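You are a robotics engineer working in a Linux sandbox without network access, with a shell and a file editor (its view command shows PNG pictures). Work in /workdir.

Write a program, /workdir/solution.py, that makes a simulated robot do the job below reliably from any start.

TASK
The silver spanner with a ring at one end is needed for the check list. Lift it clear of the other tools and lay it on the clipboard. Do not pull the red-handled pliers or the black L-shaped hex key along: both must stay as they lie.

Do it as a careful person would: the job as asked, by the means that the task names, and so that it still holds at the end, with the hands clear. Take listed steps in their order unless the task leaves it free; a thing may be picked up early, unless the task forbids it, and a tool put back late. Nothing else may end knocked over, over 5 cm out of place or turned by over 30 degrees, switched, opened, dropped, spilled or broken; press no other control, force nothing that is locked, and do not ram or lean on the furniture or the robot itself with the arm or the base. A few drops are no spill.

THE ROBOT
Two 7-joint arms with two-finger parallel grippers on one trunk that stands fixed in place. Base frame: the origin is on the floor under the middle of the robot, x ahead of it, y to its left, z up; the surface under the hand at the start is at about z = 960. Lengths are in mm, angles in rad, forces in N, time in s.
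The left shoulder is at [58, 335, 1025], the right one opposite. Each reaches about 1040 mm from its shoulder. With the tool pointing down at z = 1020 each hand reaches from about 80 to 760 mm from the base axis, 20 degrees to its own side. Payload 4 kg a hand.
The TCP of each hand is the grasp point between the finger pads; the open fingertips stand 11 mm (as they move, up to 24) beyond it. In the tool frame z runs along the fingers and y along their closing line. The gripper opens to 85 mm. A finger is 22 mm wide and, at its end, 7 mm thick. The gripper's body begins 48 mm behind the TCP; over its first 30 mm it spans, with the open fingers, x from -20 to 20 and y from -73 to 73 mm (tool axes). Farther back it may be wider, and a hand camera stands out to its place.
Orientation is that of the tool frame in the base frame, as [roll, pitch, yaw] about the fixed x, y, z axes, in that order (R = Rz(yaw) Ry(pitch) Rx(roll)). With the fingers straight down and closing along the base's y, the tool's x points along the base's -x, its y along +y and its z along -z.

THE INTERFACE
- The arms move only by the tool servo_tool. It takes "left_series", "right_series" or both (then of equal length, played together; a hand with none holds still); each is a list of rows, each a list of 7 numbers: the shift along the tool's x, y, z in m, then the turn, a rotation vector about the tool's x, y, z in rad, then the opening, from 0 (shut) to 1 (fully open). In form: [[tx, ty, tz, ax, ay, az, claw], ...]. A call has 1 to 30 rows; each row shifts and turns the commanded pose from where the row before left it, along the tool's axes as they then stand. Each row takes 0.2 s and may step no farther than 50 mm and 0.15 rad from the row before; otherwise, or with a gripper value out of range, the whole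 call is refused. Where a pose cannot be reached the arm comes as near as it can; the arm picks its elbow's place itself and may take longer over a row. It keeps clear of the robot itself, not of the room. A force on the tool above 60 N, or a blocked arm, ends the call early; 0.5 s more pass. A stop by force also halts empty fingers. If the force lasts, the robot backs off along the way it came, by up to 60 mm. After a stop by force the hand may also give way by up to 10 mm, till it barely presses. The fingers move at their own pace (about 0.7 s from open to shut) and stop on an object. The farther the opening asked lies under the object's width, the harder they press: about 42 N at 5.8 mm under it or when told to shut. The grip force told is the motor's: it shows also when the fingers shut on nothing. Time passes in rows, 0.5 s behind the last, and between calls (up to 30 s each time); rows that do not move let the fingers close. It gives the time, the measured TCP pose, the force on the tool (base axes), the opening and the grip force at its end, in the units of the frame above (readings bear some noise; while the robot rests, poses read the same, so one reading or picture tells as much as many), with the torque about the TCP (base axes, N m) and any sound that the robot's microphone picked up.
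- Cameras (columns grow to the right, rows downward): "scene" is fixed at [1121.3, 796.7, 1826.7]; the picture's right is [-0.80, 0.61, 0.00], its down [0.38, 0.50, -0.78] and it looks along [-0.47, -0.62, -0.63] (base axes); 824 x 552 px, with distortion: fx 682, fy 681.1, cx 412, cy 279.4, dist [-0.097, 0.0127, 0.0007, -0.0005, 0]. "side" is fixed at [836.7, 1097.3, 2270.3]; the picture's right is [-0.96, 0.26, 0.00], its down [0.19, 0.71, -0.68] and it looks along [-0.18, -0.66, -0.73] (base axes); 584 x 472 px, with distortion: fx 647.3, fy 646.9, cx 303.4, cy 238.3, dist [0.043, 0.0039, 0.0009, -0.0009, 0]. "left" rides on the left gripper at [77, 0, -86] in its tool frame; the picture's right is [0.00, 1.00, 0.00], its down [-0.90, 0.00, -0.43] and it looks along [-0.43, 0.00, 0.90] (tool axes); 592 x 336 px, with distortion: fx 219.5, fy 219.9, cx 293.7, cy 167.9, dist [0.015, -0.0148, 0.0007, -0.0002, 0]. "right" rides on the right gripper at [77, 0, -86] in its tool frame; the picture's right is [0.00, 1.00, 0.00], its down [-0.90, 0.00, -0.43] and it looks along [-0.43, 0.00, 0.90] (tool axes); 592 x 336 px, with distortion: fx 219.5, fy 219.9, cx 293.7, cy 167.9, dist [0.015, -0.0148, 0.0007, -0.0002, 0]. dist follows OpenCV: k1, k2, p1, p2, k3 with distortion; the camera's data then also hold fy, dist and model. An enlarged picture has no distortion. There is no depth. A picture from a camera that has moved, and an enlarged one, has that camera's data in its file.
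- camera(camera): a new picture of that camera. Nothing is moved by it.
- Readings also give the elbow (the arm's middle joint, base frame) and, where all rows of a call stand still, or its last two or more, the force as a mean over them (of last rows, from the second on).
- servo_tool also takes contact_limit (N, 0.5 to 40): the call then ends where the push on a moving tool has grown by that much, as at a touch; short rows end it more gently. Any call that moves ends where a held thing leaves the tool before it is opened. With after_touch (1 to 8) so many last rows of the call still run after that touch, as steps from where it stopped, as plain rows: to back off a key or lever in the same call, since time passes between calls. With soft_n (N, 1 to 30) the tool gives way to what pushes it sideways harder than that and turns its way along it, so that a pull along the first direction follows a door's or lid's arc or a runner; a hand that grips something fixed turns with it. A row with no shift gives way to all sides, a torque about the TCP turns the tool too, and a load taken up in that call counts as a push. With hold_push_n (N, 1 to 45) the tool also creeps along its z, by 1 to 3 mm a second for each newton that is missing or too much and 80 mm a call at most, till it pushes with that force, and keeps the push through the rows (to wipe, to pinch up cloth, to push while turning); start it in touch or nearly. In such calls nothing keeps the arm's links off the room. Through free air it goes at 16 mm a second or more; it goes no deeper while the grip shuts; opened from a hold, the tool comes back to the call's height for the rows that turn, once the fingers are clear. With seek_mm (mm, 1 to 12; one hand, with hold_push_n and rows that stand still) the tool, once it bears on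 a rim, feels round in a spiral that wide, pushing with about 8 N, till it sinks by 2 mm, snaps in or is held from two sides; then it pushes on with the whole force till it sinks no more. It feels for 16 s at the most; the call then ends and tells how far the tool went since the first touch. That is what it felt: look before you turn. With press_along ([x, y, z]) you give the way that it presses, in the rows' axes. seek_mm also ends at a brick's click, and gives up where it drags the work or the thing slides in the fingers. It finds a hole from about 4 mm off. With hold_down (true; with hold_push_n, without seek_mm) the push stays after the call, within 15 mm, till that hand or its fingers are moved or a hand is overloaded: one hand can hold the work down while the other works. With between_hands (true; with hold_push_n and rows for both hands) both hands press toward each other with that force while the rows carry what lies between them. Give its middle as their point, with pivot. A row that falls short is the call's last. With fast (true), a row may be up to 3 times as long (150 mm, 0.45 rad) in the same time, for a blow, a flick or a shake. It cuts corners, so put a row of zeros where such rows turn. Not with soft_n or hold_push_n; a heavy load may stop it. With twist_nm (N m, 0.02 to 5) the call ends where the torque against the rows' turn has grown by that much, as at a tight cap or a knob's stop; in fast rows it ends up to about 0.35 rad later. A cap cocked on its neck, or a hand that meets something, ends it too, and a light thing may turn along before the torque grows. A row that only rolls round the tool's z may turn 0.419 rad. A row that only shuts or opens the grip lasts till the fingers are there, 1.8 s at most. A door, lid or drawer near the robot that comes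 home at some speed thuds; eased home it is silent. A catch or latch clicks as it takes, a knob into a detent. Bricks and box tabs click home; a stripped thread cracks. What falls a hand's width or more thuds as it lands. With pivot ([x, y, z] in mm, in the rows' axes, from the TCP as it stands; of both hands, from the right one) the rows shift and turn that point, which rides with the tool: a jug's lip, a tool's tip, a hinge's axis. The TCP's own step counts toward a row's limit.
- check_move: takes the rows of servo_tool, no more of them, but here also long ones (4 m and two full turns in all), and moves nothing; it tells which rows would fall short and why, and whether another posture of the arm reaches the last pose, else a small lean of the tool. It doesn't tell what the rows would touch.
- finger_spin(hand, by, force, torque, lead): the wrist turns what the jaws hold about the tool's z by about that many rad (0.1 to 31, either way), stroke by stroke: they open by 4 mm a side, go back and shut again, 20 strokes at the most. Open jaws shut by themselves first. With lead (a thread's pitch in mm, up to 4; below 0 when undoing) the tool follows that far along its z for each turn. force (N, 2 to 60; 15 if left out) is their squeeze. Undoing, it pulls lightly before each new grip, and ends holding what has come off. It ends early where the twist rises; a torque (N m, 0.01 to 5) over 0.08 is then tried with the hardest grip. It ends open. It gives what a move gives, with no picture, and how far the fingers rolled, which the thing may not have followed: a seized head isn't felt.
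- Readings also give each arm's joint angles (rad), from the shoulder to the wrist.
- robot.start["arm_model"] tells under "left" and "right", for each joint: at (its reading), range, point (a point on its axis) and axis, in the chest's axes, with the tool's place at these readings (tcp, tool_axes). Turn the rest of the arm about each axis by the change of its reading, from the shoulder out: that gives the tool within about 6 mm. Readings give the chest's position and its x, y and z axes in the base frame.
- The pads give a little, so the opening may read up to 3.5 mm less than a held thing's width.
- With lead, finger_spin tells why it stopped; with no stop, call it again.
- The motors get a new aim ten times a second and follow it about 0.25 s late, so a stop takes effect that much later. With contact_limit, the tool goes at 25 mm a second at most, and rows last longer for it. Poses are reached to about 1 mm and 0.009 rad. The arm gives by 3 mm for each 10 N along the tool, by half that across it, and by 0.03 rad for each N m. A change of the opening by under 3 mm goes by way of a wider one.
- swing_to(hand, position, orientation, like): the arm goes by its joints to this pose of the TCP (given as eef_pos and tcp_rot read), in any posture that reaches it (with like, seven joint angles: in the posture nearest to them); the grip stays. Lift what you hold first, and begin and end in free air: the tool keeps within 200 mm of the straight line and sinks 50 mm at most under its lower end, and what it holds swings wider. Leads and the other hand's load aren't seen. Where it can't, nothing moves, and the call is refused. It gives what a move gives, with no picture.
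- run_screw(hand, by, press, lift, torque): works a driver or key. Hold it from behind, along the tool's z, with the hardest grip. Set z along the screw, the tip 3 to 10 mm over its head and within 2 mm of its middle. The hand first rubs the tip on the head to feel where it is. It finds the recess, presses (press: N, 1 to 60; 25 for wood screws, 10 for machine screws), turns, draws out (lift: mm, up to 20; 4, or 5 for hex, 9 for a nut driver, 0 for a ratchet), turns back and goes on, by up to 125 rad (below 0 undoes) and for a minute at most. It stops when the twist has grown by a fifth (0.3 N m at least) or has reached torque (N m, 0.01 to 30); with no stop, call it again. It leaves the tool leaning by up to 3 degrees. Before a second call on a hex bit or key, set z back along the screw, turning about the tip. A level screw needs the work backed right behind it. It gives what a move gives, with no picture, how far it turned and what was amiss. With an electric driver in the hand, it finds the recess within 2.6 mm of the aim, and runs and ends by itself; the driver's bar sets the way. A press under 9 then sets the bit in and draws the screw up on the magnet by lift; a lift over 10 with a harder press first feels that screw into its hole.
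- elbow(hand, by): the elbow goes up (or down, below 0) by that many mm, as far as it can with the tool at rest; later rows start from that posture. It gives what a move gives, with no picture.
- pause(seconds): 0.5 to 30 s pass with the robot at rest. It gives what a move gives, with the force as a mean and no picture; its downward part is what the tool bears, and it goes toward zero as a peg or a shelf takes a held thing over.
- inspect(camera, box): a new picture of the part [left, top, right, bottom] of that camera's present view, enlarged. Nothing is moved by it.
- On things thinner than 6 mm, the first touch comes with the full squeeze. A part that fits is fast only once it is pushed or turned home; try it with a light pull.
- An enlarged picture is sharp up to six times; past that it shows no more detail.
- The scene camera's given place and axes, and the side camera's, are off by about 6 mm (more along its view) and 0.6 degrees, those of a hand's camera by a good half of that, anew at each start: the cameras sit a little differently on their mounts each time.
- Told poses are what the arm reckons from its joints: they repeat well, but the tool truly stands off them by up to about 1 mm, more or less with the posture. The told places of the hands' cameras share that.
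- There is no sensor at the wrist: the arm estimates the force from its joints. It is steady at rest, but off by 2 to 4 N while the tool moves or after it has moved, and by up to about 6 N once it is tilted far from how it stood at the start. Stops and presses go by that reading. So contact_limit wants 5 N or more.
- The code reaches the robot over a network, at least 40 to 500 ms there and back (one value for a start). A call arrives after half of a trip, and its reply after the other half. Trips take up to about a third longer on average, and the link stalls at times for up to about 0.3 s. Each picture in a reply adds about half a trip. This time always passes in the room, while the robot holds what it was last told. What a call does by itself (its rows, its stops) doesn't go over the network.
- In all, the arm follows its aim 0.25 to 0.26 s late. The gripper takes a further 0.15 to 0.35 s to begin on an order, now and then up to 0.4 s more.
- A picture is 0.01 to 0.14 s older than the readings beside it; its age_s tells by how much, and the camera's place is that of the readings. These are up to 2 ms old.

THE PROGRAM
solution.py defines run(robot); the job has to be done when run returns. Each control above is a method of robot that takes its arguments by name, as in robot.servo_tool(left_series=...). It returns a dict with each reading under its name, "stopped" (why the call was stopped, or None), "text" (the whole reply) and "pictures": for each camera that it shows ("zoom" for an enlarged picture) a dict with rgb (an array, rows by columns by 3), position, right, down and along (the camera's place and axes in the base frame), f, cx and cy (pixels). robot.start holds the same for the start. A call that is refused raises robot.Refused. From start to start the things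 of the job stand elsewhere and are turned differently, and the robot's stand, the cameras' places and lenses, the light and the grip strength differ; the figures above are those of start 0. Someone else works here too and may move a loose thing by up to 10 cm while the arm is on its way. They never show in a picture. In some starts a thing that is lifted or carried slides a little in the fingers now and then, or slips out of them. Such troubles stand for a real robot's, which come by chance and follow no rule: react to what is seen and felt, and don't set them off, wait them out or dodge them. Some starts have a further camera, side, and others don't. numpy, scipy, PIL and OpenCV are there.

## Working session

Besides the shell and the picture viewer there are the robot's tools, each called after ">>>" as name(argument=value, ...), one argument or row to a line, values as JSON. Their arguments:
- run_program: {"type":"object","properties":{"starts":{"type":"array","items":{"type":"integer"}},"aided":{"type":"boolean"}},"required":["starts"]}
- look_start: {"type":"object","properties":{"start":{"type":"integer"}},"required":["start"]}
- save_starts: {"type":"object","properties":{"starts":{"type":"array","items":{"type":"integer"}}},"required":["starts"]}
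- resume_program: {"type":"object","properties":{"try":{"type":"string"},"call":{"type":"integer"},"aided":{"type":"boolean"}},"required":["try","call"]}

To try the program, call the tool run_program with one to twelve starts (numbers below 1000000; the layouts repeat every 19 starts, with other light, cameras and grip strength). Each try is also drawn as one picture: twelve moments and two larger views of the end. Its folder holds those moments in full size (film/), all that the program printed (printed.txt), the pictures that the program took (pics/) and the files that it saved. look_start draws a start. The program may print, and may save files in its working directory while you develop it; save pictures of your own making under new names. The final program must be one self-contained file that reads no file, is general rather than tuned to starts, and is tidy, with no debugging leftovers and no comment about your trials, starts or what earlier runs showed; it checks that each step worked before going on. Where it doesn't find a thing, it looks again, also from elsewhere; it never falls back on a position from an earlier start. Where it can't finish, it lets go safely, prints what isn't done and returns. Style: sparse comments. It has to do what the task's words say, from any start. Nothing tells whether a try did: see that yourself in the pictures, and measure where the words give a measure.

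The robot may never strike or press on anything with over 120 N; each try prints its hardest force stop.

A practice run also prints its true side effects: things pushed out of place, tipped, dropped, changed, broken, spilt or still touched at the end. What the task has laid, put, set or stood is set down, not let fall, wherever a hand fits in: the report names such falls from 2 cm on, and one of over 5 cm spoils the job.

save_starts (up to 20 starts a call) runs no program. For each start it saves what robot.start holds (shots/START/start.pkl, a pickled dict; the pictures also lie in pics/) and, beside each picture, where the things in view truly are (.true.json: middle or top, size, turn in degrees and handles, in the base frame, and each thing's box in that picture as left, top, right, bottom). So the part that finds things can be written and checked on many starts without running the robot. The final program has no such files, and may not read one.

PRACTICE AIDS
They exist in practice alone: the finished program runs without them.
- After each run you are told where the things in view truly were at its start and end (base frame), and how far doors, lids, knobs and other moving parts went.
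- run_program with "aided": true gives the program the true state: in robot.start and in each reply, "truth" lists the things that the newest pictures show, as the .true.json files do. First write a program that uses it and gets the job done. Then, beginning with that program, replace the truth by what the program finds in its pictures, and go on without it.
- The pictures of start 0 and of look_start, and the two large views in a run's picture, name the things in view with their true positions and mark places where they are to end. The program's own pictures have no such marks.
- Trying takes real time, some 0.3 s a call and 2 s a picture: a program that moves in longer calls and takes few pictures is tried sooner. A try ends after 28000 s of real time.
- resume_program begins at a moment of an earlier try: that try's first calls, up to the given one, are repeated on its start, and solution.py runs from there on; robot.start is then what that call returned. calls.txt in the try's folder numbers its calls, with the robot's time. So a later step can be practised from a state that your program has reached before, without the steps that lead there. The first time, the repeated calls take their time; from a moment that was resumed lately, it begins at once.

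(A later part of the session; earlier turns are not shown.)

```bash
cd /workdir; ls; ls dev runs; cat dev/a_head.py dev/b_vision.py
```

```text
dev
pics
runs
shots
solution.py
start0
dev:
a_head.py
b_vision.py
dv.py
fing.py
kin.py
mont.py
tv.py
util.py

runs:
002_start0
003_start3
004_start3
005_start3
"""Lifts the ring spanner out of the tool tray and lays it on the clipboard."""
import cv2
import numpy as np
from scipy import fft
from scipy.spatial.transform import Rotation as Rot

UP = np.array([0.0, 0.0, 1.0])

# Furniture and things, in mm. The cabinet's frame has x along its top and y toward its front.
TABLE = 960.0
MAT = np.array([660.0, 440.0])
SHELF_EDGE, SHELF_UNDERSIDE, WALL = -7.0, TABLE + 375, -250.0
TRAY, TRAY_HEIGHT = np.array([200.0, 150.0]), 25.0
SHEET = np.array([210.0, 297.0])
FLOOR = TABLE + 3.5  # top of the tray's floor, and of the sheet
SPANNER_Z = TABLE + 8.5
SPANNER_HALF = 87.0
SHANK = np.array([[-67, 7.5], [-57, 6.2], [-37, 6.0], [3, 6.5], [33, 7.0], [48, 7.4], [60, 9.4]])

# Hand, in mm.
TIP, PAD, FINGER, FULL_OPEN = 24.0, 7.0, 13.0, 85.0
ARM_RADIUS = 58.0


class GiveUp(Exception):
    """The job can't be finished."""


class Retry(Exception):
    """This attempt has failed; a new one may work."""


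def unit(v):
    return v / np.linalg.norm(v)


def turn(axis, angle):
    return Rot.from_rotvec(np.asarray(axis) * angle).as_matrix()


class Frame:
    """A place and an orientation in the base frame."""

    def __init__(self, p, R=np.eye(3)):
        self.p, self.R = np.array(p, float), R

    def to_base(self, points):
        return self.p + np.asarray(points) @ self.R.T

    def to_local(self, points):
        return (np.asarray(points) - self.p) @ self.R

    def __matmul__(self, other):
        return Frame(self.to_base(other.p), self.R @ other.R)

    def inverse(self):
        return Frame(-self.p @ self.R, self.R.T)

    def shifted(self, by):
        return Frame(self.p + by, self.R)

    def at_height(self, z):
        return Frame([self.p[0], self.p[1], z], self.R)


# ---------------------------------------------------------------- vision

class Outline:
    """Edge points of a flat shape. If signed, every feature is higher left of each stroke."""

    def __init__(self, strokes, step, feature, signed=True):
        points, tangents, weights = [], [], []
        for stroke, weight in strokes:
            stroke = np.asarray(stroke, float)
            for a, b in zip(stroke, stroke[1:]):
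                length = np.linalg.norm(b - a)
                n = max(1, round(length / step))
                points += [a + (b - a) * (i + 0.5) / n for i in range(n)]
                tangents += [(b - a) / length] * n
                weights += [weight * length / n] * n
        self.points = np.pad(np.array(points), ((0, 0), (0, 1)))
        self.tangents = np.pad(np.array(tangents), ((0, 0), (0, 1)))
        self.weights = np.array(weights) / np.sum(weights)
        self.feature, self.spin = feature, 1 if signed else 2


def blueness(rgb):
    return np.clip((rgb[..., 2] - rgb[..., 0]) / (rgb[..., 2] + rgb[..., 0] + 25), 0, 0.4)[..., None] * 2.5


def whiteness(rgb):
    return np.clip((rgb.min(axis=-1, keepdims=True) - 55) / 70, 0, 1)


def brightness(rgb):
    return np.log(rgb.max(axis=-1, keepdims=True) + 20)


def rim(rgb):
    return np.concatenate([blueness(rgb), 2 * np.log(rgb[..., 2:] + 20)], axis=-1)


def colour(rgb):
    return np.log(rgb + 30)


def rectangle(size):
    return np.array([[-1, -1], [1, -1], [1, 1], [-1, 1], [-1, -1]]) * size / 2


def arc(centre, radius, start, end):
    a = np.radians(np.linspace(start, end, 2 + int(abs(end - start) / 20)))
    return np.array(centre) + radius * np.c_[np.cos(a), np.sin(a)]


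def spanner_outline():
    ring, head = (-76.6, 0), (73.7, 1.7)
    slot = [(84, 11), (70.5, 7.5), (68, -0.3), (74, -5.3), (87, -1.8)]
    ends = [arc(ring, 10.4, 45, 315), arc(ring, 7.2, 0, 360), arc(head, 14.4, 45, 150), arc(head, 14.4, 225, 340), slot]
    return Outline([(SHANK, 0.6), (SHANK * [1, -1], 0.6)] + [(s, 1) for s in ends], 3, colour, signed=False)


def finger_outline(width):
    """The nearly shut fingertips as the hand camera sees them, on the plane of their near faces."""
    h = width / 2
    inner = [(h * 0.77, -3), (h * 0.95, 16.7)]
    outer = [(h, 16.7), (h + 6, 16.7), (h + 6, 8.4), (h + 10, 8.4), (h + 11.5, 4), (h + 11.5, -6)]
    strokes = [np.array(inner), np.array(outer)]
    return Outline([(s, 1) for s in strokes] + [(s[::-1] * [-1, 1], 1) for s in strokes], 1, brightness)


SPANNER_OUTLINE = spanner_outline()
MAT_OUTLINE = Outline([(rectangle(MAT)[::-1], 1)], 12, rim)
SHEET_OUTLINE = Outline([(rectangle(SHEET), 1)], 6, whiteness)


def project(picture, points):
    """Pixel columns and rows of base-frame points, and whether the picture shows them."""
    d = points - picture["position"]
    depth = d @ picture["along"]
    x, y = (d @ picture[k] / np.maximum(depth, 1) for k in ("right", "down"))
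    k1, k2, p1, p2, k3 = picture.get("dist", np.zeros(5))
    r2 = x * x + y * y
    gain = 1 + k1 * r2 + k2 * r2 ** 2 + k3 * r2 ** 3
    col = picture["cx"] + picture["f"] * (x * gain + 2 * p1 * x * y + p2 * (r2 + 2 * x * x))
    row = picture["cy"] + picture.get("fy", picture["f"]) * (y * gain + p1 * (r2 + 2 * y * y) + 2 * p2 * x * y)
    h, w = picture["rgb"].shape[:2]
    return col, row, (depth > 1) & (r2 < 3.2) & (col > 0) & (col < w - 1) & (row > 0) & (row < h - 1)


def behind_gripper(picture, points):
    tool, width = picture["tool"], picture["width"]
    eye = tool.to_local(picture["position"])
    ray = tool.to_local(points) - eye
    scale = (eye[0] - 11) / np.maximum(-ray[..., 0], 1e-6)
    y, z = np.abs(eye[1] + ray[..., 1] * scale), eye[2] + ray[..., 2] * scale
    back = 19 - 13 * (width / FULL_OPEN) ** 3 - z
    fingers = (y > width * (0.48 - np.minimum(back, 30) * 0.0055) - 1) & (y < width / 2 + 14 + np.maximum(back - 22, 0) * 1.6)
    return (back > 0) & fingers | (z < -44) & (y < 75)


def sample(image, xy):
    xy = xy.astype(np.float32)
    return cv2.remap(image, xy[..., 0], xy[..., 1], cv2.INTER_LINEAR)


class Plan:
    """A picture redrawn on a plane, in which outlines are looked for."""

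    def __init__(self, picture, frame, half, res, mask_gripper=True):
        self.frame, self.half, self.res = frame, np.array(half, float), res
        self.eye = frame.to_local(picture["position"])
        x, y = np.meshgrid(*(np.arange(-h, h, res) for h in half))
        self.grid = frame.to_base(np.stack([x, y, 0 * x], axis=-1))
        col, row, seen = project(picture, self.grid)
        if mask_gripper and "tool" in picture:
            seen &= ~behind_gripper(picture, self.grid)
        self.seen = cv2.erode(seen.astype(np.float32), np.ones((5, 5), np.uint8))
        shrink = res * picture["f"] / np.linalg.norm(self.eye)
        rgb = cv2.GaussianBlur(picture["rgb"].astype(np.float32), (0, 0), max(0.4, 0.4 * shrink))
        self.rgb = sample(rgb, np.clip(np.stack([col, row], axis=-1), -9, 9999))

    def edges(self, outline, blur):
        """Edge directions as vectors of length up to 1 (angles doubled if the outline isn't signed)."""
        feature = outline.feature(self.rgb)
        dy, dx = np.gradient(cv2.GaussianBlur(feature, (0, 0), 0.7).reshape(feature.shape), axis=(0, 1))
        g = (dx + 1j * dy) * self.seen[..., None]
        if outline.spin == 2:
            field, power = (g * g).sum(axis=-1), (np.abs(g) ** 2).sum(axis=-1)
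        else:
            rise = (g * np.conj(g[..., :1])).real
            field = g[..., 0] * np.maximum(rise.min(axis=-1), 0) / (rise[..., 0] + 1e-9)
            power = np.abs(field)
        maps = cv2.GaussianBlur(np.dstack([field.real, field.imag, power]).astype(np.float32), (0, 0), blur / self.res)
        if outline.spin == 2:
            return maps[..., :2] / (maps[..., 2:] + 0.003)
        return maps[..., :2] / (maps[..., 2:] + 0.04 * self.res / blur)

    def pixels(self, points):
        """Where the camera's rays through these local points meet the plane."""
        ray = points - self.eye
        return (self.eye[:2] - ray[..., :2] * self.eye[2] / ray[..., 2:] + self.half) / self.res

    def match(self, outline, field, p, R):
        """For each local pose: the share of the outline that lies on edges, and the share in view."""
        points = p[:, None] + outline.points @ R.transpose(0, 2, 1)
        xy = self.pixels(points)
        t = self.pixels(points + outline.tangents @ R.transpose(0, 2, 1)) - xy
        angle = outline.spin * np.arctan2(t[..., 0], -t[..., 1])
        found = sample(field, xy)
        agreement = found[..., 0] * np.cos(angle) + found[..., 1] * np.sin(angle)
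        seen = sample(self.seen, xy)
        return (agreement * seen) @ outline.weights, seen @ outline.weights

    def fit(self, outline, guess, spread, blur):
        """Refines a pose; spread gives its freedom along and about its own axes."""
        field, local = self.edges(outline, blur), self.frame.inverse() @ guess
        spread, noise = np.array(spread, float), np.random.default_rng(0)
        mean, width = np.zeros(6), np.ones(6)
        for _ in range(9):
            tried = np.vstack([mean, mean + width * noise.standard_normal((249, 6))]) * (spread > 0)
            p = local.to_base(tried[:, :3] * spread[:3])
            R = local.R @ Rot.from_rotvec(tried[:, 3:] * spread[3:]).as_matrix()
            on_edge, seen = self.match(outline, field, p, R)
            order = np.argsort(0.002 * (tried ** 2).sum(axis=1) - on_edge + 0.2 * seen)
            mean, width = tried[order[:8]].mean(axis=0), 0.3 * width + 0.8 * tried[order[:20]].std(axis=0)
        k = order[0]
        found = self.frame @ Frame(p[k], R[k])
        found.evidence, found.seen = on_edge[k] - 0.2 * seen[k], seen[k]
        found.quality = on_edge[k] / max(seen[k], 0.15)
        return found


def search(plans, outline, step, span, blur, count):
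    """The likeliest level poses of an outline in plans of one plane, best first."""
    plan = plans[0]
    field = sum(p.edges(outline, blur) * p.seen[..., None] for p in plans) @ np.array([1, 1j], np.complex64)
    h, w = field.shape
    margin = int(np.abs(outline.points).max() / plan.res)
    shape = (fft.next_fast_len(h + margin), fft.next_fast_len(w + margin))
    spectrum = fft.fft2(field, shape)
    normals = np.arctan2(outline.tangents[:, 0], -outline.tangents[:, 1])
    peaks = []
    for angle in np.radians(np.arange(0, span, step)):
        xy = np.round(outline.points @ turn(UP, angle).T / plan.res).astype(int)
        kernel = np.zeros(shape, np.complex64)
        np.add.at(kernel, (xy[:, 1] % shape[0], xy[:, 0] % shape[1]),
                  outline.weights * np.exp(1j * outline.spin * (normals + angle)))
        score = fft.ifft2(spectrum * np.conj(fft.fft2(kernel))).real[:h, :w]
        for _ in range(2):
            row, col = np.unravel_index(score.argmax(), score.shape)
            peaks.append((score[row, col], angle, np.array([col, row]) * plan.res - plan.half))
            score[max(row - 8, 0):row + 9, max(col - 8, 0):col + 9] = -1
    poses = []
    for _, angle, xy in sorted(peaks, key=lambda peak: -peak[0]):
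        pose = plan.frame @ Frame([*xy, 0], turn(UP, angle))
        if all(np.linalg.norm(pose.p - q.p) > 6 * blur or pose.R[:, 0] @ q.R[:, 0] < 0.97 for q in poses):
            poses.append(pose)
        if len(poses) == count:
            break
    return poses


def best(poses):
    return max(poses, key=lambda pose: pose.evidence)


def find_cabinet(pictures):
    area = Frame([500, 0, TABLE + 5])
    plans = [Plan(p, area, (850, 1000), 5) for p in pictures]
    fits = []
    for guess in search(plans, MAT_OUTLINE, 2, 180, 12, 5):
        views = [plan.fit(MAT_OUTLINE, guess, (15, 15, 0, 0, 0, 0.02), 5) for plan in plans]
        fits.append((sum(v.evidence for v in views), views))
    views = max(fits, key=lambda fit: fit[0])[1]
    if best(views).evidence < 0.1:
        return None
    weights = np.array([max(v.evidence, 0) * (3 if "tool" in p else 1) for v, p in zip(views, pictures)])
    along = unit(weights @ np.array([v.R[:, 0] for v in views]))
    centre = weights @ np.array([v.p for v in views]) / weights.sum()
    if np.cross(UP, along) @ centre > 0:
        along = -along
    return Frame(centre, np.column_stack([along, np.cross(UP, along), UP])).at_height(TABLE)


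def find_sheet(pictures, cabinet):
    plans = [Plan(p, cabinet.at_height(FLOOR), MAT / 2 + 30, 3) for p in pictures]
    fits = [[plan.fit(SHEET_OUTLINE, guess, (8, 8, 0, 0, 0, 0.04), 3) for plan in plans]
            for guess in search(plans, SHEET_OUTLINE, 4, 180, 7, 5)]
    found = best(max(fits, key=lambda views: sum(v.evidence for v in views)))
    return found if found.evidence > 0.2 and found.quality > 0.5 else None


def fit_spanner(picture, guess, spread, blur=0.8):
    level = Frame(guess.p, turn(UP, np.arctan2(guess.R[1, 0], guess.R[0, 0])))
    plan = Plan(picture, level, (130, 50), 0.7)
    found = plan.fit(SPANNER_OUTLINE, guess, spread, blur)
    shank = plan.pixels(level.to_local(found.to_base(np.outer(np.arange(-64, 65, 2), [1, 0, 0]))))[None]
    rgb, seen = sample(plan.rgb, shank)[0], sample(plan.seen, shank)[0]
    coloured = np.ptp(rgb, axis=1) > 0.2 * (rgb.max(axis=1) + rgb.min(axis=1) + 25)
    share = (coloured @ seen) / max(seen.sum(), 1)
    found.quality -= 0.6 * share
    found.evidence -= 0.6 * share * found.seen
    return found


def find_spanner(picture, area, half):
    plan = Plan(picture, area.at_height(SPANNER_Z), half, 1.4)
    return best([fit_spanner(picture, guess @ Frame([0, 0, 0], side), (3, 1.5, 5, 0, 0.03, 0.02))
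                 for guess in search([plan], SPANNER_OUTLINE, 3, 360, 1.4, 6)
                 for side in (np.eye(3), np.diag([1.0, -1, -1]))])
```

```bash
cd /workdir; cat dev/kin.py dev/util.py dev/tv.py dev/mont.py; cat solution.py
```

```text
class Chain:
    def __init__(self, start, side):
        m = start["arm_model"][side]
        A, o = np.array(start["chest axes"], float).T, np.array(start["chest position"], float)
        self.q0, self.range = np.array(m["at"]), np.array(m["range"])
        self.points = np.array(m["point"]) @ A.T + o
        self.axes = np.array(m["axis"]) @ A.T
        self.axes /= np.linalg.norm(self.axes, axis=1)[:, None]
        self.tcp = A @ np.array(m["tcp"]) + o
        self.R = Rot.from_matrix(A @ np.array(m["tool_axes"]).T).as_matrix()

    def forward(self, q):
        turns = Rot.from_rotvec(self.axes * (q - self.q0)[:, None]).as_matrix()
        R, t, points, axes = np.eye(3), np.zeros(3), [], []
        for p, a, M in zip(self.points, self.axes, turns):
            points.append(R @ p + t)
            axes.append(R @ a)
            t = t + R @ (p - M @ p)
            R = R @ M
        return R @ self.tcp + t, R @ self.R, np.array(points), np.array(axes)

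    def solve(self, q, p, R, steps=40):
        q = np.array(q, float)
        for _ in range(steps):
            p1, R1, points, axes = self.forward(q)
            e = np.r_[(p - p1) / 300, Rot.from_matrix(R @ R1.T).as_rotvec()]
            if np.abs(e).max() < 1e-3:
                return q
            J = np.hstack([np.cross(axes, p1 - points) / 300, axes]).T
            dq = J.T @ np.linalg.solve(J @ J.T + 1e-4 * np.eye(6), e)
            q += dq * min(1, 0.3 / np.abs(dq).max())
        return None
import pickle,json,glob,numpy as np,cv2
from PIL import Image
def load(i):
    s=pickle.load(open(f'/workdir/shots/{i}/start.pkl','rb'))
    T={}
    for f in glob.glob(f'/workdir/shots/{i}/pics/*.true.json'):
        for t in json.load(open(f))['things']: T[t['name']]=t
    return s,T
def loadpic(path):
    p=json.load(open(path[:-4]+'.json'))
    for k in ('position','right','down','along','dist'):
        if k in p: p[k]=np.array(p[k],float)
    p['rgb']=np.array(Image.open(path).convert('RGB'))
    return p
def project(p,P):
    d=np.asarray(P,float)-p['position']
    z=d@p['along']; x=d@p['right']/z; y=d@p['down']/z
    k=p.get('dist'); 
    if k is not None:
        r2=x*x+y*y; g=1+k[0]*r2+k[1]*r2*r2+k[4]*r2**3
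        x,y=x*g+2*k[2]*x*y+k[3]*(r2+2*x*x), y*g+k[2]*(r2+2*y*y)+2*k[3]*x*y
    return np.stack([p['f']*x+p['cx'],p.get('fy',p['f'])*y+p['cy']],-1)
def ortho(p,c,ang,size,z,res=1.0):
    u=np.array([np.cos(ang),np.sin(ang),0]); v=np.array([np.sin(ang),-np.cos(ang),0])
    a=(np.arange(int(size[0]/res))*res-size[0]/2); b=(np.arange(int(size[1]/res))*res-size[1]/2)
    P=np.array([c[0],c[1],z])+a[None,:,None]*u+b[:,None,None]*v
    q=project(p,P).astype(np.float32)
    return cv2.remap(p['rgb'],q[...,0],q[...,1],cv2.INTER_CUBIC)
import sys,os,time
from util import load
exec(open('a_head.py').read()+open('b_vision.py').read())
def pics(s):
    P=dict(s['pictures'])
    for k in ('left','right'):
        P[k]['tool']=Frame(s[k+'_eef_pos'],Rot.from_euler('xyz',s[k+'_tcp_rot']).as_matrix()); P[k]['width']=s[k+'_width']
    return P
yaw=lambda f:np.degrees(np.arctan2(f.R[1,0],f.R[0,0]))
def err(f,t,mod=180,off=0):
    if f is None: return 'None'
    if t is None: return 'q%.2f'%f.quality
    return '%3.0fmm %4.1fd e%.2f q%.2f'%(np.linalg.norm(f.p[:2]-t['centre'][:2]),(yaw(f)-t['yaw']+off+mod/2)%mod-mod/2,f.evidence,f.quality)
if __name__=='__main__':
  for i in map(int,sys.argv[1:]):
    s,T=load(i); P=pics(s); t0=time.time()
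    if i%2: P.pop('side')
    L=list(P.values())
    c=find_cabinet(L); t1=time.time()
    if c is None: print(i,'NO CAB'); continue
    sh=find_sheet(L,c); t2=time.time()
    sp={}; t3=time.time()
    print(i,np.round(c.p[:2]-{4:(751,-114),5:(677,242),7:(642.5,142),14:(642.5,142),12:(607,177),17:(607,177)}.get(i%19,(607,106.5))),'%.1f'%yaw(c),'|sh',err(sh,T['clipboard']),*['|'+k[0]+err(f,T['spanner'],360) for k,f in sp.items()])
import sys
from PIL import Image, ImageDraw
out,nc,sc=sys.argv[1],int(sys.argv[2]),float(sys.argv[3]); fs=sys.argv[4:]
ims=[Image.open(f).convert('RGB') for f in fs]
w=int(max(i.width for i in ims)*sc); h=int(max(i.height for i in ims)*sc)
M=Image.new('RGB',(w*nc,h*((len(ims)+nc-1)//nc)))
for k,(f,i) in enumerate(zip(fs,ims)):
    i=i.resize((int(i.width*sc),int(i.height*sc)),Image.LANCZOS); ImageDraw.Draw(i).text((3,3),'/'.join(f.split('/')[-3::2]),fill=(255,255,0))
    M.paste(i,((k%nc)*w,(k//nc)*h))
M.save(out)
import numpy as np, pickle
from scipy.spatial.transform import Rotation as Rot

Z = np.array([0, 0, 1.0])

class Arm:
    def __init__(s, robot, side):
        s.robot, s.side, s.r = robot, side, robot.start
        s.claw = 1.0
    @property
    def pos(s): return np.array(s.r[s.side + "_eef_pos"])
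    @property
    def R(s): return Rot.from_euler("xyz", s.r[s.side + "_tcp_rot"]).as_matrix()
    def rows(s, p, R, step=30.0, turn=0.12):
        p0, R0 = s.pos, s.R
        rv = Rot.from_matrix(R0.T @ R).as_rotvec()
        n = int(max(1, np.ceil(np.linalg.norm(p - p0) / step), np.ceil(np.linalg.norm(rv) / turn)))
        out = []
        for i in range(n):
            Ri = R0 @ Rot.from_rotvec(rv * i / n).as_matrix()
            out.append([*(Ri.T @ (p - p0) / n / 1000), *(rv / n), s.claw])
        return [[float(x) for x in r] for r in out]
    def go(s, p, R, step=30.0, turn=0.12, **kw):
        rows = s.rows(np.array(p, float), R, step, turn)
        for i in range(0, len(rows), 30):
            s.r = s.robot.servo_tool(**{s.side + "_series": rows[i:i + 30]}, **kw)
            if s.r["stopped"]: break
        s.show(p)
    def grip(s, w):
        s.claw = w / 85
        s.r = s.robot.servo_tool(**{s.side + "_series": [[0, 0, 0, 0, 0, 0, s.claw]]})
        s.show(None)
    def show(s, p):
        print(s.side, s.r["t"], "at", s.pos, s.r[s.side + "_tcp_rot"], (s.r["stopped"] or "")[:18], "F", s.r[s.side + "_force"], "w", s.r[s.side + "_width"], s.r[s.side + "_joint angles"], [v for k, v in s.r.items() if "reach" in k])

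def down(x, roll_to=None, roll=0.0):
    R = np.column_stack([x, np.cross(-Z, x), -Z])
    if roll:
        R = Rot.from_rotvec(np.cross(Z, roll_to) * roll).as_matrix() @ R
    return R



class Chain:
    def __init__(self, start, side):
        m = start["arm_model"][side]
        A, o = np.array(start["chest axes"], float).T, np.array(start["chest position"], float)
        self.q0, self.range = np.array(m["at"]), np.array(m["range"])
        self.points = np.array(m["point"]) @ A.T + o
        self.axes = np.array(m["axis"]) @ A.T
        self.axes /= np.linalg.norm(self.axes, axis=1)[:, None]
        self.tcp = A @ np.array(m["tcp"]) + o
        self.R = Rot.from_matrix(A @ np.array(m["tool_axes"]).T).as_matrix()

    def forward(self, q):
        turns = Rot.from_rotvec(self.axes * (q - self.q0)[:, None]).as_matrix()
        R, t, points, axes = np.eye(3), np.zeros(3), [], []
        for p, a, M in zip(self.points, self.axes, turns):
            points.append(R @ p + t)
            axes.append(R @ a)
            t = t + R @ (p - M @ p)
            R = R @ M
        return R @ self.tcp + t, R @ self.R, np.array(points), np.array(axes)

    def solve(self, q, p, R, steps=40):
        q = np.array(q, float)
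        for _ in range(steps):
            p1, R1, points, axes = self.forward(q)
            e = np.r_[(p - p1) / 300, Rot.from_matrix(R @ R1.T).as_rotvec()]
            if np.abs(e).max() < 1e-3:
                return q
            J = np.hstack([np.cross(axes, p1 - points) / 300, axes]).T
            dq = J.T @ np.linalg.solve(J @ J.T + 1e-4 * np.eye(6), e)
            q += dq * min(1, 0.3 / np.abs(dq).max())
        return None

def run(robot):
    T = {t["name"]: t for t in robot.start["truth"]}
    sp = np.array(T["spanner"]["centre"]); cb = np.array(T["clipboard"]["centre"])
    u = np.array([1, 1, 0]) / 2 ** .5; v = np.array([-1, 1, 0]) / 2 ** .5
    L, Rr = Arm(robot, "left"), Arm(robot, "right")
    Rr.go(Rr.pos - 170 * u + 30 * v, Rr.R)
    L.r = Rr.r
    R0 = down(-u)
    K = Chain(robot.start, "left")
    p = np.array([450, 230, 1100.])
    q = K.solve([0.26, 0.4, 0, 1.3, 0, 1.5, 2.0], p, R0)
    print(np.round(q, 3))
    L.r = robot.swing_to(hand="left", position=list(p), orientation=list(Rot.from_matrix(R0).as_euler("xyz")), like=list(q))
    L.show(None)
    L.go(cb + [0, 0, 70] + 20 * v + 30 * u, R0)
    for w in (85, 40, 20, 0):
        L.grip(w)
        robot.camera(camera="left")
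        robot.inspect(camera="left", box=[196, 170, 396, 283] if w < 50 else [146, 150, 446, 320])
    L.go(cb + [0, 0, 30] + 20 * v + 30 * u, R0, step=10)
    L.go(cb + [0, 0, 10] + 20 * v + 30 * u, R0, step=1, contact_limit=6)
    L.go(cb + [0, 0, 70] + 20 * v + 30 * u, R0)
    L.grip(85)
    Rl = Rot.from_rotvec(np.cross(Z, u) * 0.44).as_matrix() @ R0
    L.go(sp + [0, 0, 100] + 30 * u, Rl)
    robot.camera(camera="left")
    robot.inspect(camera="left", box=[146, 60, 446, 280])
    for box in ([246, 60, 346, 140], [246, 130, 346, 210], [246, 200, 346, 280]):
        robot.inspect(camera="left", box=box)
    L.grip(18)
    g = sp - 22 * u
    L.go(g + [0, 0, 60], R0)
    robot.camera(camera="left")
    L.go(g + [0, 0, 40], R0, step=5)
    robot.camera(camera="left")
    L.grip(22)
    L.go(g + [0, 0, 12], R0, step=1, contact_limit=6)
    robot.camera(camera="left")
    L.go(L.pos + [0, 0, 1], L.R)
    L.grip(0)
    robot.camera(camera="left")
    L.go(L.pos + [0, 0, 36], L.R, step=8)
    robot.camera(camera="left")
    p = robot.start["pictures"]["scene"]
    d = L.pos - p["position"]; z = d @ p["along"]; c = np.array([p["cx"] + p["f"] * (d @ p["right"]) / z, p["cy"] + p["f"] * (d @ p["down"]) / z])
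    robot.inspect(camera="scene", box=[int(c[0] - 70), int(c[1] - 50), int(c[0] + 70), int(c[1] + 50)])
    robot.camera(camera="scene")
    robot.camera(camera="right")
    L.go([*(cb - 22 * u)[:2], L.pos[2]], R0, step=20)
    robot.camera(camera="left")
    robot.camera(camera="scene")
    L.go([*(cb - 22 * u)[:2], 998], L.R, step=8)
    L.go([*(cb - 22 * u)[:2], 975], L.R, step=1, contact_limit=6)
    L.go(L.pos + [0, 0, 1], L.R, step=2)
    L.grip(22)
    robot.camera(camera="left")
    L.go(L.pos - 40 * L.R[:, 2], L.R, step=10)
    L.grip(85)
    L.go(L.pos + 40 * Z, L.R, step=20)
    robot.camera(camera="left")
    robot.camera(camera="scene")
    c = np.array([531, 176, 0.])
    L.go(c + 0 * v + 1040 * Z, R0)
    L.grip(0)
    for z in (1090, 1040, 1020, 1005, 995):
        L.go(c - 30 * v + z * Z, R0)
        L.go(c - 130 * v + z * Z, R0, step=1.5, contact_limit=8)
        print("shelf", z, (L.pos - c) @ v)
```

```bash
cd /workdir; ls runs/005_start3 runs/005_start3/pics | head -80; cat runs/005_start3/calls.txt | cut -c1-150 | head -70; cat shots/0/pics/000_scene.true.json
```

```text
runs/005_start3:
calls.txt
film
film.png
pics
printed.txt
solution.py

runs/005_start3/pics:
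000_left.json
000_left.png
000_right.json
000_right.png
000_scene.json
000_scene.png
000_side.json
000_side.png
006_left.json
006_left.png
007_zoom.json
007_zoom.png
010_left.json
010_left.png
011_zoom.json
011_zoom.png
013_left.json
013_left.png
014_zoom.json
014_zoom.png
016_left.json
016_left.png
017_zoom.json
017_zoom.png
025_left.json
025_left.png
027_zoom.json
027_zoom.png
028_zoom.json
028_zoom.png
029_zoom.json
029_zoom.png
030_zoom.json
030_zoom.png
033_left.json
033_left.png
036_left.json
036_left.png
040_left.json
040_left.png
043_left.json
043_left.png
045_left.json
045_left.png
046_zoom.json
046_zoom.png
047_scene.json
047_scene.png
048_right.json
048_right.png
050_left.json
050_left.png
051_scene.json
051_scene.png
057_left.json
057_left.png
062_left.json
062_left.png
063_scene.json
063_scene.png
1 1.9 s servo_tool
2 16.6 s swing_to
3 19.0 s servo_tool
4 19.9 s servo_tool
5 20.1 s camera
6 20.4 s inspect
7 22.0 s servo_tool
8 22.2 s camera
9 22.5 s inspect
10 23.9 s servo_tool
11 24.1 s camera
12 24.4 s inspect
13 25.9 s servo_tool
14 26.1 s camera
15 26.4 s inspect
16 28.2 s servo_tool
17 32.3 s servo_tool
18 33.4 s servo_tool
19 35.3 s servo_tool
20 38.2 s servo_tool
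21 38.4 s camera
22 38.7 s inspect
23 39.0 s inspect
24 39.3 s inspect
25 39.6 s inspect
26 41.6 s servo_tool
27 43.1 s servo_tool
28 43.3 s camera
29 44.9 s servo_tool
30 45.0 s camera
31 46.4 s servo_tool
32 52.0 s servo_tool
33 52.2 s camera
34 53.2 s servo_tool
35 54.5 s servo_tool
36 54.7 s camera
37 56.5 s servo_tool
38 56.7 s camera
39 57.0 s inspect
40 57.5 s camera
41 57.8 s camera
42 61.8 s servo_tool
43 62.0 s camera
44 62.3 s camera
45 63.9 s servo_tool
46 67.3 s servo_tool
47 68.3 s servo_tool
48 69.8 s servo_tool
49 70.1 s camera
50 71.9 s servo_tool
51 73.8 s servo_tool
52 74.9 s servo_tool
53 75.1 s camera
54 75.5 s camera
55 77.3 s servo_tool
56 79.6 s servo_tool
57 80.7 s servo_tool
58 88.5 s servo_tool
59 89.6 s servo_tool
60 96.9 s servo_tool
61 97.8 s servo_tool
62 105.3 s servo_tool
63 106.2 s servo_tool
64 112.9 s servo_tool
65 114.6 s servo_tool
66 115.7 s servo_tool
67 117.3 s servo_tool
{"time_s": 0.0, "things": [{"name": "spanner", "centre": [473.0, 22.0, 968.0], "size": [174.0, 30.0, 9.0], "yaw": -135.0, "tilt": 1, "foot_top_z": [962.0, 973.0], "handles": [[472.0, 22.0, 968.0]], "box": [425, 269, 447, 324]}, {"name": "clipboard", "centre": [675.0, 154.0, 969.0], "size": [228.0, 320.0, 18.0], "yaw": -133.0, "tilt": 0, "foot_top_z": [960.0, 978.0], "box": [284, 336, 487, 448]}, {"name": "pliers", "centre": [499.0, -5.0, 972.0], "size": [173.0, 40.0, 16.0], "yaw": -135.0, "tilt": 1, "foot_top_z": [962.0, 981.0], "handles": [[532.0, 18.0, 971.0]], "box": [409, 264, 425, 323]}, {"name": "hex key", "centre": [441.0, 54.0, 966.0], "size": [95.0, 36.0, 5.0], "yaw": -135.0, "tilt": 0, "foot_top_z": [964.0, 969.0], "handles": [[437.0, 71.0, 966.0]], "box": [451, 282, 469, 317]}, {"name": "blue carry tray", "centre": [473.0, 22.0, 972.0], "size": [200.0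, 150.0, 25.0], "yaw": -135.0, "tilt": 0, "foot_top_z": [960.0, 985.0], "box": [389, 256, 477, 337]}, {"name": "top tool cabinet drawer", "centre": [531.0, 176.0, 872.0], "handles": [[416.0, 291.0, 912.0]], "moves": "slides", "axis": [-0.71, 0.71, 0.0], "now": 0.0, "shut_open": [0.0, 375.0], "box": [536, 277, 563, 531]}, {"name": "green parts bin", "centre": [575.0, -94.0, 1413.0], "size": [128.0, 200.0, 106.0], "yaw": -135.0, "tilt": 0, "foot_top_z": [1360.0, 1466.0], "handles": [[506.0, -25.0, 1415.0]], "box": [268, 21, 412, 120]}, {"name": "second tool cabinet drawer", "centre": [531.0, 176.0, 779.0], "handles": [[416.0, 291.0, 819.0]], "moves": "slides", "axis": [-0.71, 0.71, 0.0], "now": 0.0, "shut_open": [0.0, 375.0], "box": [536, 522, 552, 563]}, {"name": "blue barrel cap", "centre": [696.0, 63.0, 1369.0], "size": [39.0, 39.0, 11.0], "yaw": 135.0, "tilt": 0, "foot_top_z": [1363.0, 1374.0]}, {"name": "blue barrel cap", "centre": [734.0, 25.0, 1369.0], "size": [39.0, 39.0, 11.0], "yaw": 135.0, "tilt": 0, "foot_top_z": [1363.0, 1374.0]}, {"name": "black parts bin", "centre": [730.0, 62.0, 1413.0], "size": [128.0, 200.0, 106.0], "yaw": -135.0, "tilt": 0, "foot_top_z": [1360.0, 1466.0], "handles": [[662.0, 130.0, 1415.0]], "box": [214, 71, 391, 194]}]}
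```

View /workdir/start0/pics/000_scene.png

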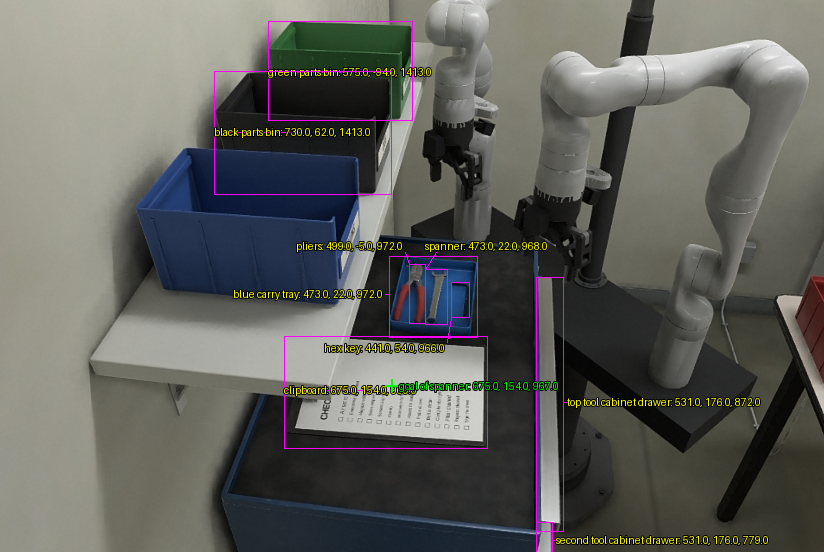

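```bash
cd /workdir; python3 dev/mont.py /tmp/m.png 3 1.0 runs/005_start3/pics/{025,033,036,040,043,045,050,057,062}_left.png; cat runs/005_start3/printed.txt | cut -c1-220 | head -60
```

```text
right 1.9 at [ 233.2 -115.  1177.4] [3.14, 0.003, 3.141]  F [0.6, 0.0, -0.7] w 85.1 [0.815, -0.086, -0.063, 1.518, -0.005, 1.703, 2.262] []
[ 0.231  0.215 -0.021  1.44   0.005  1.487  2.104]
left 16.6 at [ 449.9  230.3 1099.8] [3.136, -0.004, -2.353]  F [0.0, 1.0, 1.1] w 85.1 [0.232, 0.218, -0.021, 1.436, 0.005, 1.492, 2.101] []
left 19.0 at [ 672.7  288.1 1040.6] [-3.138, 0.002, -2.356]  F [-1.0, 1.0, 1.6] w 85.1 [0.065, 0.794, 0.002, 0.681, -0.003, 1.663, 2.292] []
left 19.9 at [ 672.6  288.  1040.6] [-3.136, 0.004, -2.356]  F [-0.7, 1.0, 1.1] w 85.1 [0.066, 0.791, 0.002, 0.686, -0.002, 1.658, 2.292] []
left 22.0 at [ 672.6  288.  1040.6] [-3.136, 0.004, -2.356]  F [-0.6, 0.9, 1.4] w 40.5 [0.066, 0.791, 0.002, 0.686, -0.002, 1.658, 2.292] []
left 23.9 at [ 672.6  288.  1040.7] [-3.136, 0.004, -2.356]  F [-0.5, 0.8, 1.1] w 20.3 [0.066, 0.791, 0.002, 0.686, -0.002, 1.658, 2.292] []
left 25.9 at [ 672.6  288.  1040.7] [-3.136, 0.004, -2.356]  F [-0.6, 0.7, 1.2] w 0.0 [0.066, 0.791, 0.002, 0.686, -0.002, 1.658, 2.292] []
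left 28.2 at [671.4 290.  998.1] [-3.138, 0.002, -2.356]  F [-0.6, 0.2, 1.4] w 0.0 [0.061, 0.785, -0.005, 0.833, 0.003, 1.52, 2.292] []
left 32.3 at [671.8 289.5 987.6] [3.14, -0.002, -2.356] stopped in row 17  F [-0.4, -0.3, 2.2] w 0.0 [0.075, 0.794, 0.028, 0.846, -0.021, 1.503, 2.304] []
left 33.4 at [ 672.4  289.5 1038.9] [3.14, -0.002, -2.356]  F [1.1, -0.6, -0.1] w 0.0 [0.072, 0.798, 0.023, 0.679, -0.017, 1.667, 2.3] []
left 35.3 at [ 672.4  289.7 1039.1] [3.14, -0.002, -2.356]  F [0.7, -0.4, 1.3] w 84.7 [0.072, 0.798, 0.023, 0.677, -0.017, 1.669, 2.3] []
left 38.2 at [ 431.2  106.  1068.4] [3.14, -0.431, -2.355]  F [0.9, 0.1, 1.3] w 84.7 [0.188, 0.429, -0.14, 1.333, -0.325, 1.583, 2.061] []
left 41.6 at [ 431.3  106.4 1067.7] [3.14, -0.438, -2.354]  F [0.7, 0.4, 1.4] w 17.7 [0.183, 0.433, -0.141, 1.333, -0.328, 1.585, 2.066] []
left 43.1 at [ 395.5   68.2 1027.4] [3.141, 0.0, -2.356]  F [0.3, 0.1, 0.9] w 17.7 [0.555, 0.305, -0.143, 1.557, 0.045, 1.281, 1.653] []
left 44.9 at [ 395.4   67.8 1008. ] [-3.142, -0.002, -2.358]  F [-0.6, 0.5, 1.2] w 17.7 [0.552, 0.321, -0.147, 1.6, 0.047, 1.222, 1.651] []
left 46.4 at [ 395.4   67.9 1008.3] [-3.14, -0.002, -2.358]  F [-0.8, 0.4, 1.4] w 21.7 [0.552, 0.319, -0.147, 1.6, 0.047, 1.222, 1.651] []
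left 52.0 at [395.  68. 988.] [-3.142, -0.002, -2.358] stopped in row 25  F [-0.3, 1.4, 2.5] w 21.7 [0.55, 0.339, -0.148, 1.646, 0.052, 1.162, 1.646] []
left 53.2 at [394.9  68.  989.1] [-3.14, -0.002, -2.358]  F [-0.4, 1.1, 1.3] w 21.7 [0.55, 0.337, -0.148, 1.644, 0.052, 1.164, 1.646] []
left 54.5 at [394.9  68.  989.1] [-3.14, -0.002, -2.358]  F [-1.0, 1.3, 1.2] w 14.8 [0.55, 0.337, -0.148, 1.644, 0.052, 1.164, 1.646] []
left 56.5 at [ 395.    68.4 1025.5] [-3.14, -0.002, -2.358]  F [-0.1, 0.0, -1.2] w 14.8 [0.545, 0.307, -0.155, 1.564, 0.047, 1.274, 1.651] []
left 61.8 at [ 650.3  238.6 1024.3] [-3.14, 0.002, -2.358]  F [-0.3, 0.4, -0.8] w 14.8 [0.131, 0.737, -0.051, 0.845, 0.035, 1.559, 2.189] []
left 63.9 at [649.7 238.  998.1] [-3.14, 0.005, -2.358]  F [0.4, 0.2, 1.4] w 14.8 [0.131, 0.738, -0.056, 0.925, 0.04, 1.475, 2.183] []
left 67.3 at [650.  238.  990.1] [-3.142, 0.002, -2.358] stopped in row 14  F [0.6, 0.5, 2.4] w 14.4 [0.129, 0.744, -0.058, 0.941, 0.042, 1.456, 2.182] []
left 68.3 at [650.  238.1 990.6] [-3.14, 0.0, -2.358]  F [0.3, 0.5, 0.8] w 14.4 [0.127, 0.745, -0.059, 0.937, 0.04, 1.459, 2.183] []
left 69.8 at [650.  238.  990.6] [-3.14, 0.0, -2.358]  F [0.7, 0.6, 1.4] w 22.4 [0.127, 0.745, -0.059, 0.937, 0.04, 1.459, 2.183] []
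left 71.9 at [ 649.3  238.1 1031.3] [-3.14, 0.0, -2.358]  F [-0.7, 0.7, 0.5] w 22.4 [0.127, 0.737, -0.063, 0.824, 0.042, 1.581, 2.183] []
left 73.8 at [ 649.4  238.1 1031. ] [-3.142, 0.0, -2.358]  F [-0.7, 0.9, 0.7] w 84.7 [0.127, 0.738, -0.063, 0.824, 0.042, 1.581, 2.183] []
left 74.9 at [ 649.2  237.6 1070.6] [-3.142, 0.0, -2.358]  F [-0.5, -0.1, 1.2] w 84.7 [0.131, 0.747, -0.065, 0.679, 0.044, 1.716, 2.185] []
left 77.3 at [ 531.   176.3 1040.8] [-3.14, 0.003, -2.358]  F [0.1, 0.8, 2.1] w 84.7 [0.246, 0.459, -0.112, 1.283, 0.052, 1.4, 2.004] []
left 79.6 at [ 531.5  176.5 1040.5] [-3.14, 0.0, -2.358]  F [-0.3, 0.6, 2.1] w 0.0 [0.244, 0.461, -0.112, 1.279, 0.051, 1.403, 2.005] []
left 80.7 at [ 552.1  154.5 1089. ] [-3.14, 0.0, -2.358]  F [-0.5, 0.7, 1.1] w 0.0 [0.281, 0.522, -0.115, 1.026, 0.058, 1.595, 1.979] []
left 88.5 at [ 570.7  137.5 1090.9] [3.138, 0.0, -2.349] stopped in row 30  F [1.3, -1.2, 1.4] w 0.0 [0.307, 0.593, -0.115, 0.899, 0.066, 1.656, 1.951] []
shelf 1090 -55.29575028878804
left 89.6 at [ 551.5  154.8 1040.6] [-3.138, 0.0, -2.358]  F [0.2, -0.4, 0.6] w 0.0 [0.267, 0.527, -0.129, 1.175, 0.065, 1.442, 1.97] []
left 96.9 at [ 567.   138.2 1038.5] [3.134, -0.002, -2.355] stopped in row 29  F [-0.1, -0.6, 0.2] w 0.0 [0.293, 0.586, -0.131, 1.077, 0.075, 1.489, 1.944] []
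shelf 1040 -52.18448045156721
left 97.8 at [ 551.8  154.6 1019.7] [-3.138, -0.002, -2.356]  F [0.0, -0.8, 0.9] w 0.0 [0.26, 0.538, -0.14, 1.223, 0.07, 1.382, 1.963] []
left 105.3 at [ 571.5  137.8 1014. ] [3.138, -0.002, -2.353] stopped in row 30  F [0.0, 0.6, 1.6] w 0.0 [0.284, 0.606, -0.14, 1.124, 0.08, 1.421, 1.941] []
shelf 1020 -55.649303679381276
left 106.2 at [ 551.3  154.4 1004.8] [3.14, -0.002, -2.355]  F [0.7, -0.6, 1.3] w 0.0 [0.257, 0.548, -0.147, 1.255, 0.079, 1.347, 1.955] []
left 114.6 at [ 584.6  123.2 1004.5] [3.138, 0.0, -2.353] stopped in row 5 ( F [0.0, 0.5, 0.8] w 0.0 [0.304, 0.656, -0.145, 1.066, 0.089, 1.429, 1.922] []
shelf 1005 -75.23616151824866
left 115.7 at [ 554.2  151.5 1001.8] [-3.133, 0.005, -2.354]  F [2.8, -3.0, 10.1] w 0.0 [0.255, 0.55, -0.157, 1.262, 0.086, 1.326, 1.946] []
left 117.3 at [ 554.2  151.6 1001.8] [3.14, 0.003, -2.354] stopped in row 5 ( F [0.9, 0.6, 1.9] w 0.0 [0.258, 0.557, -0.157, 1.25, 0.089, 1.342, 1.943] []
shelf 995 -33.658282784479695
```

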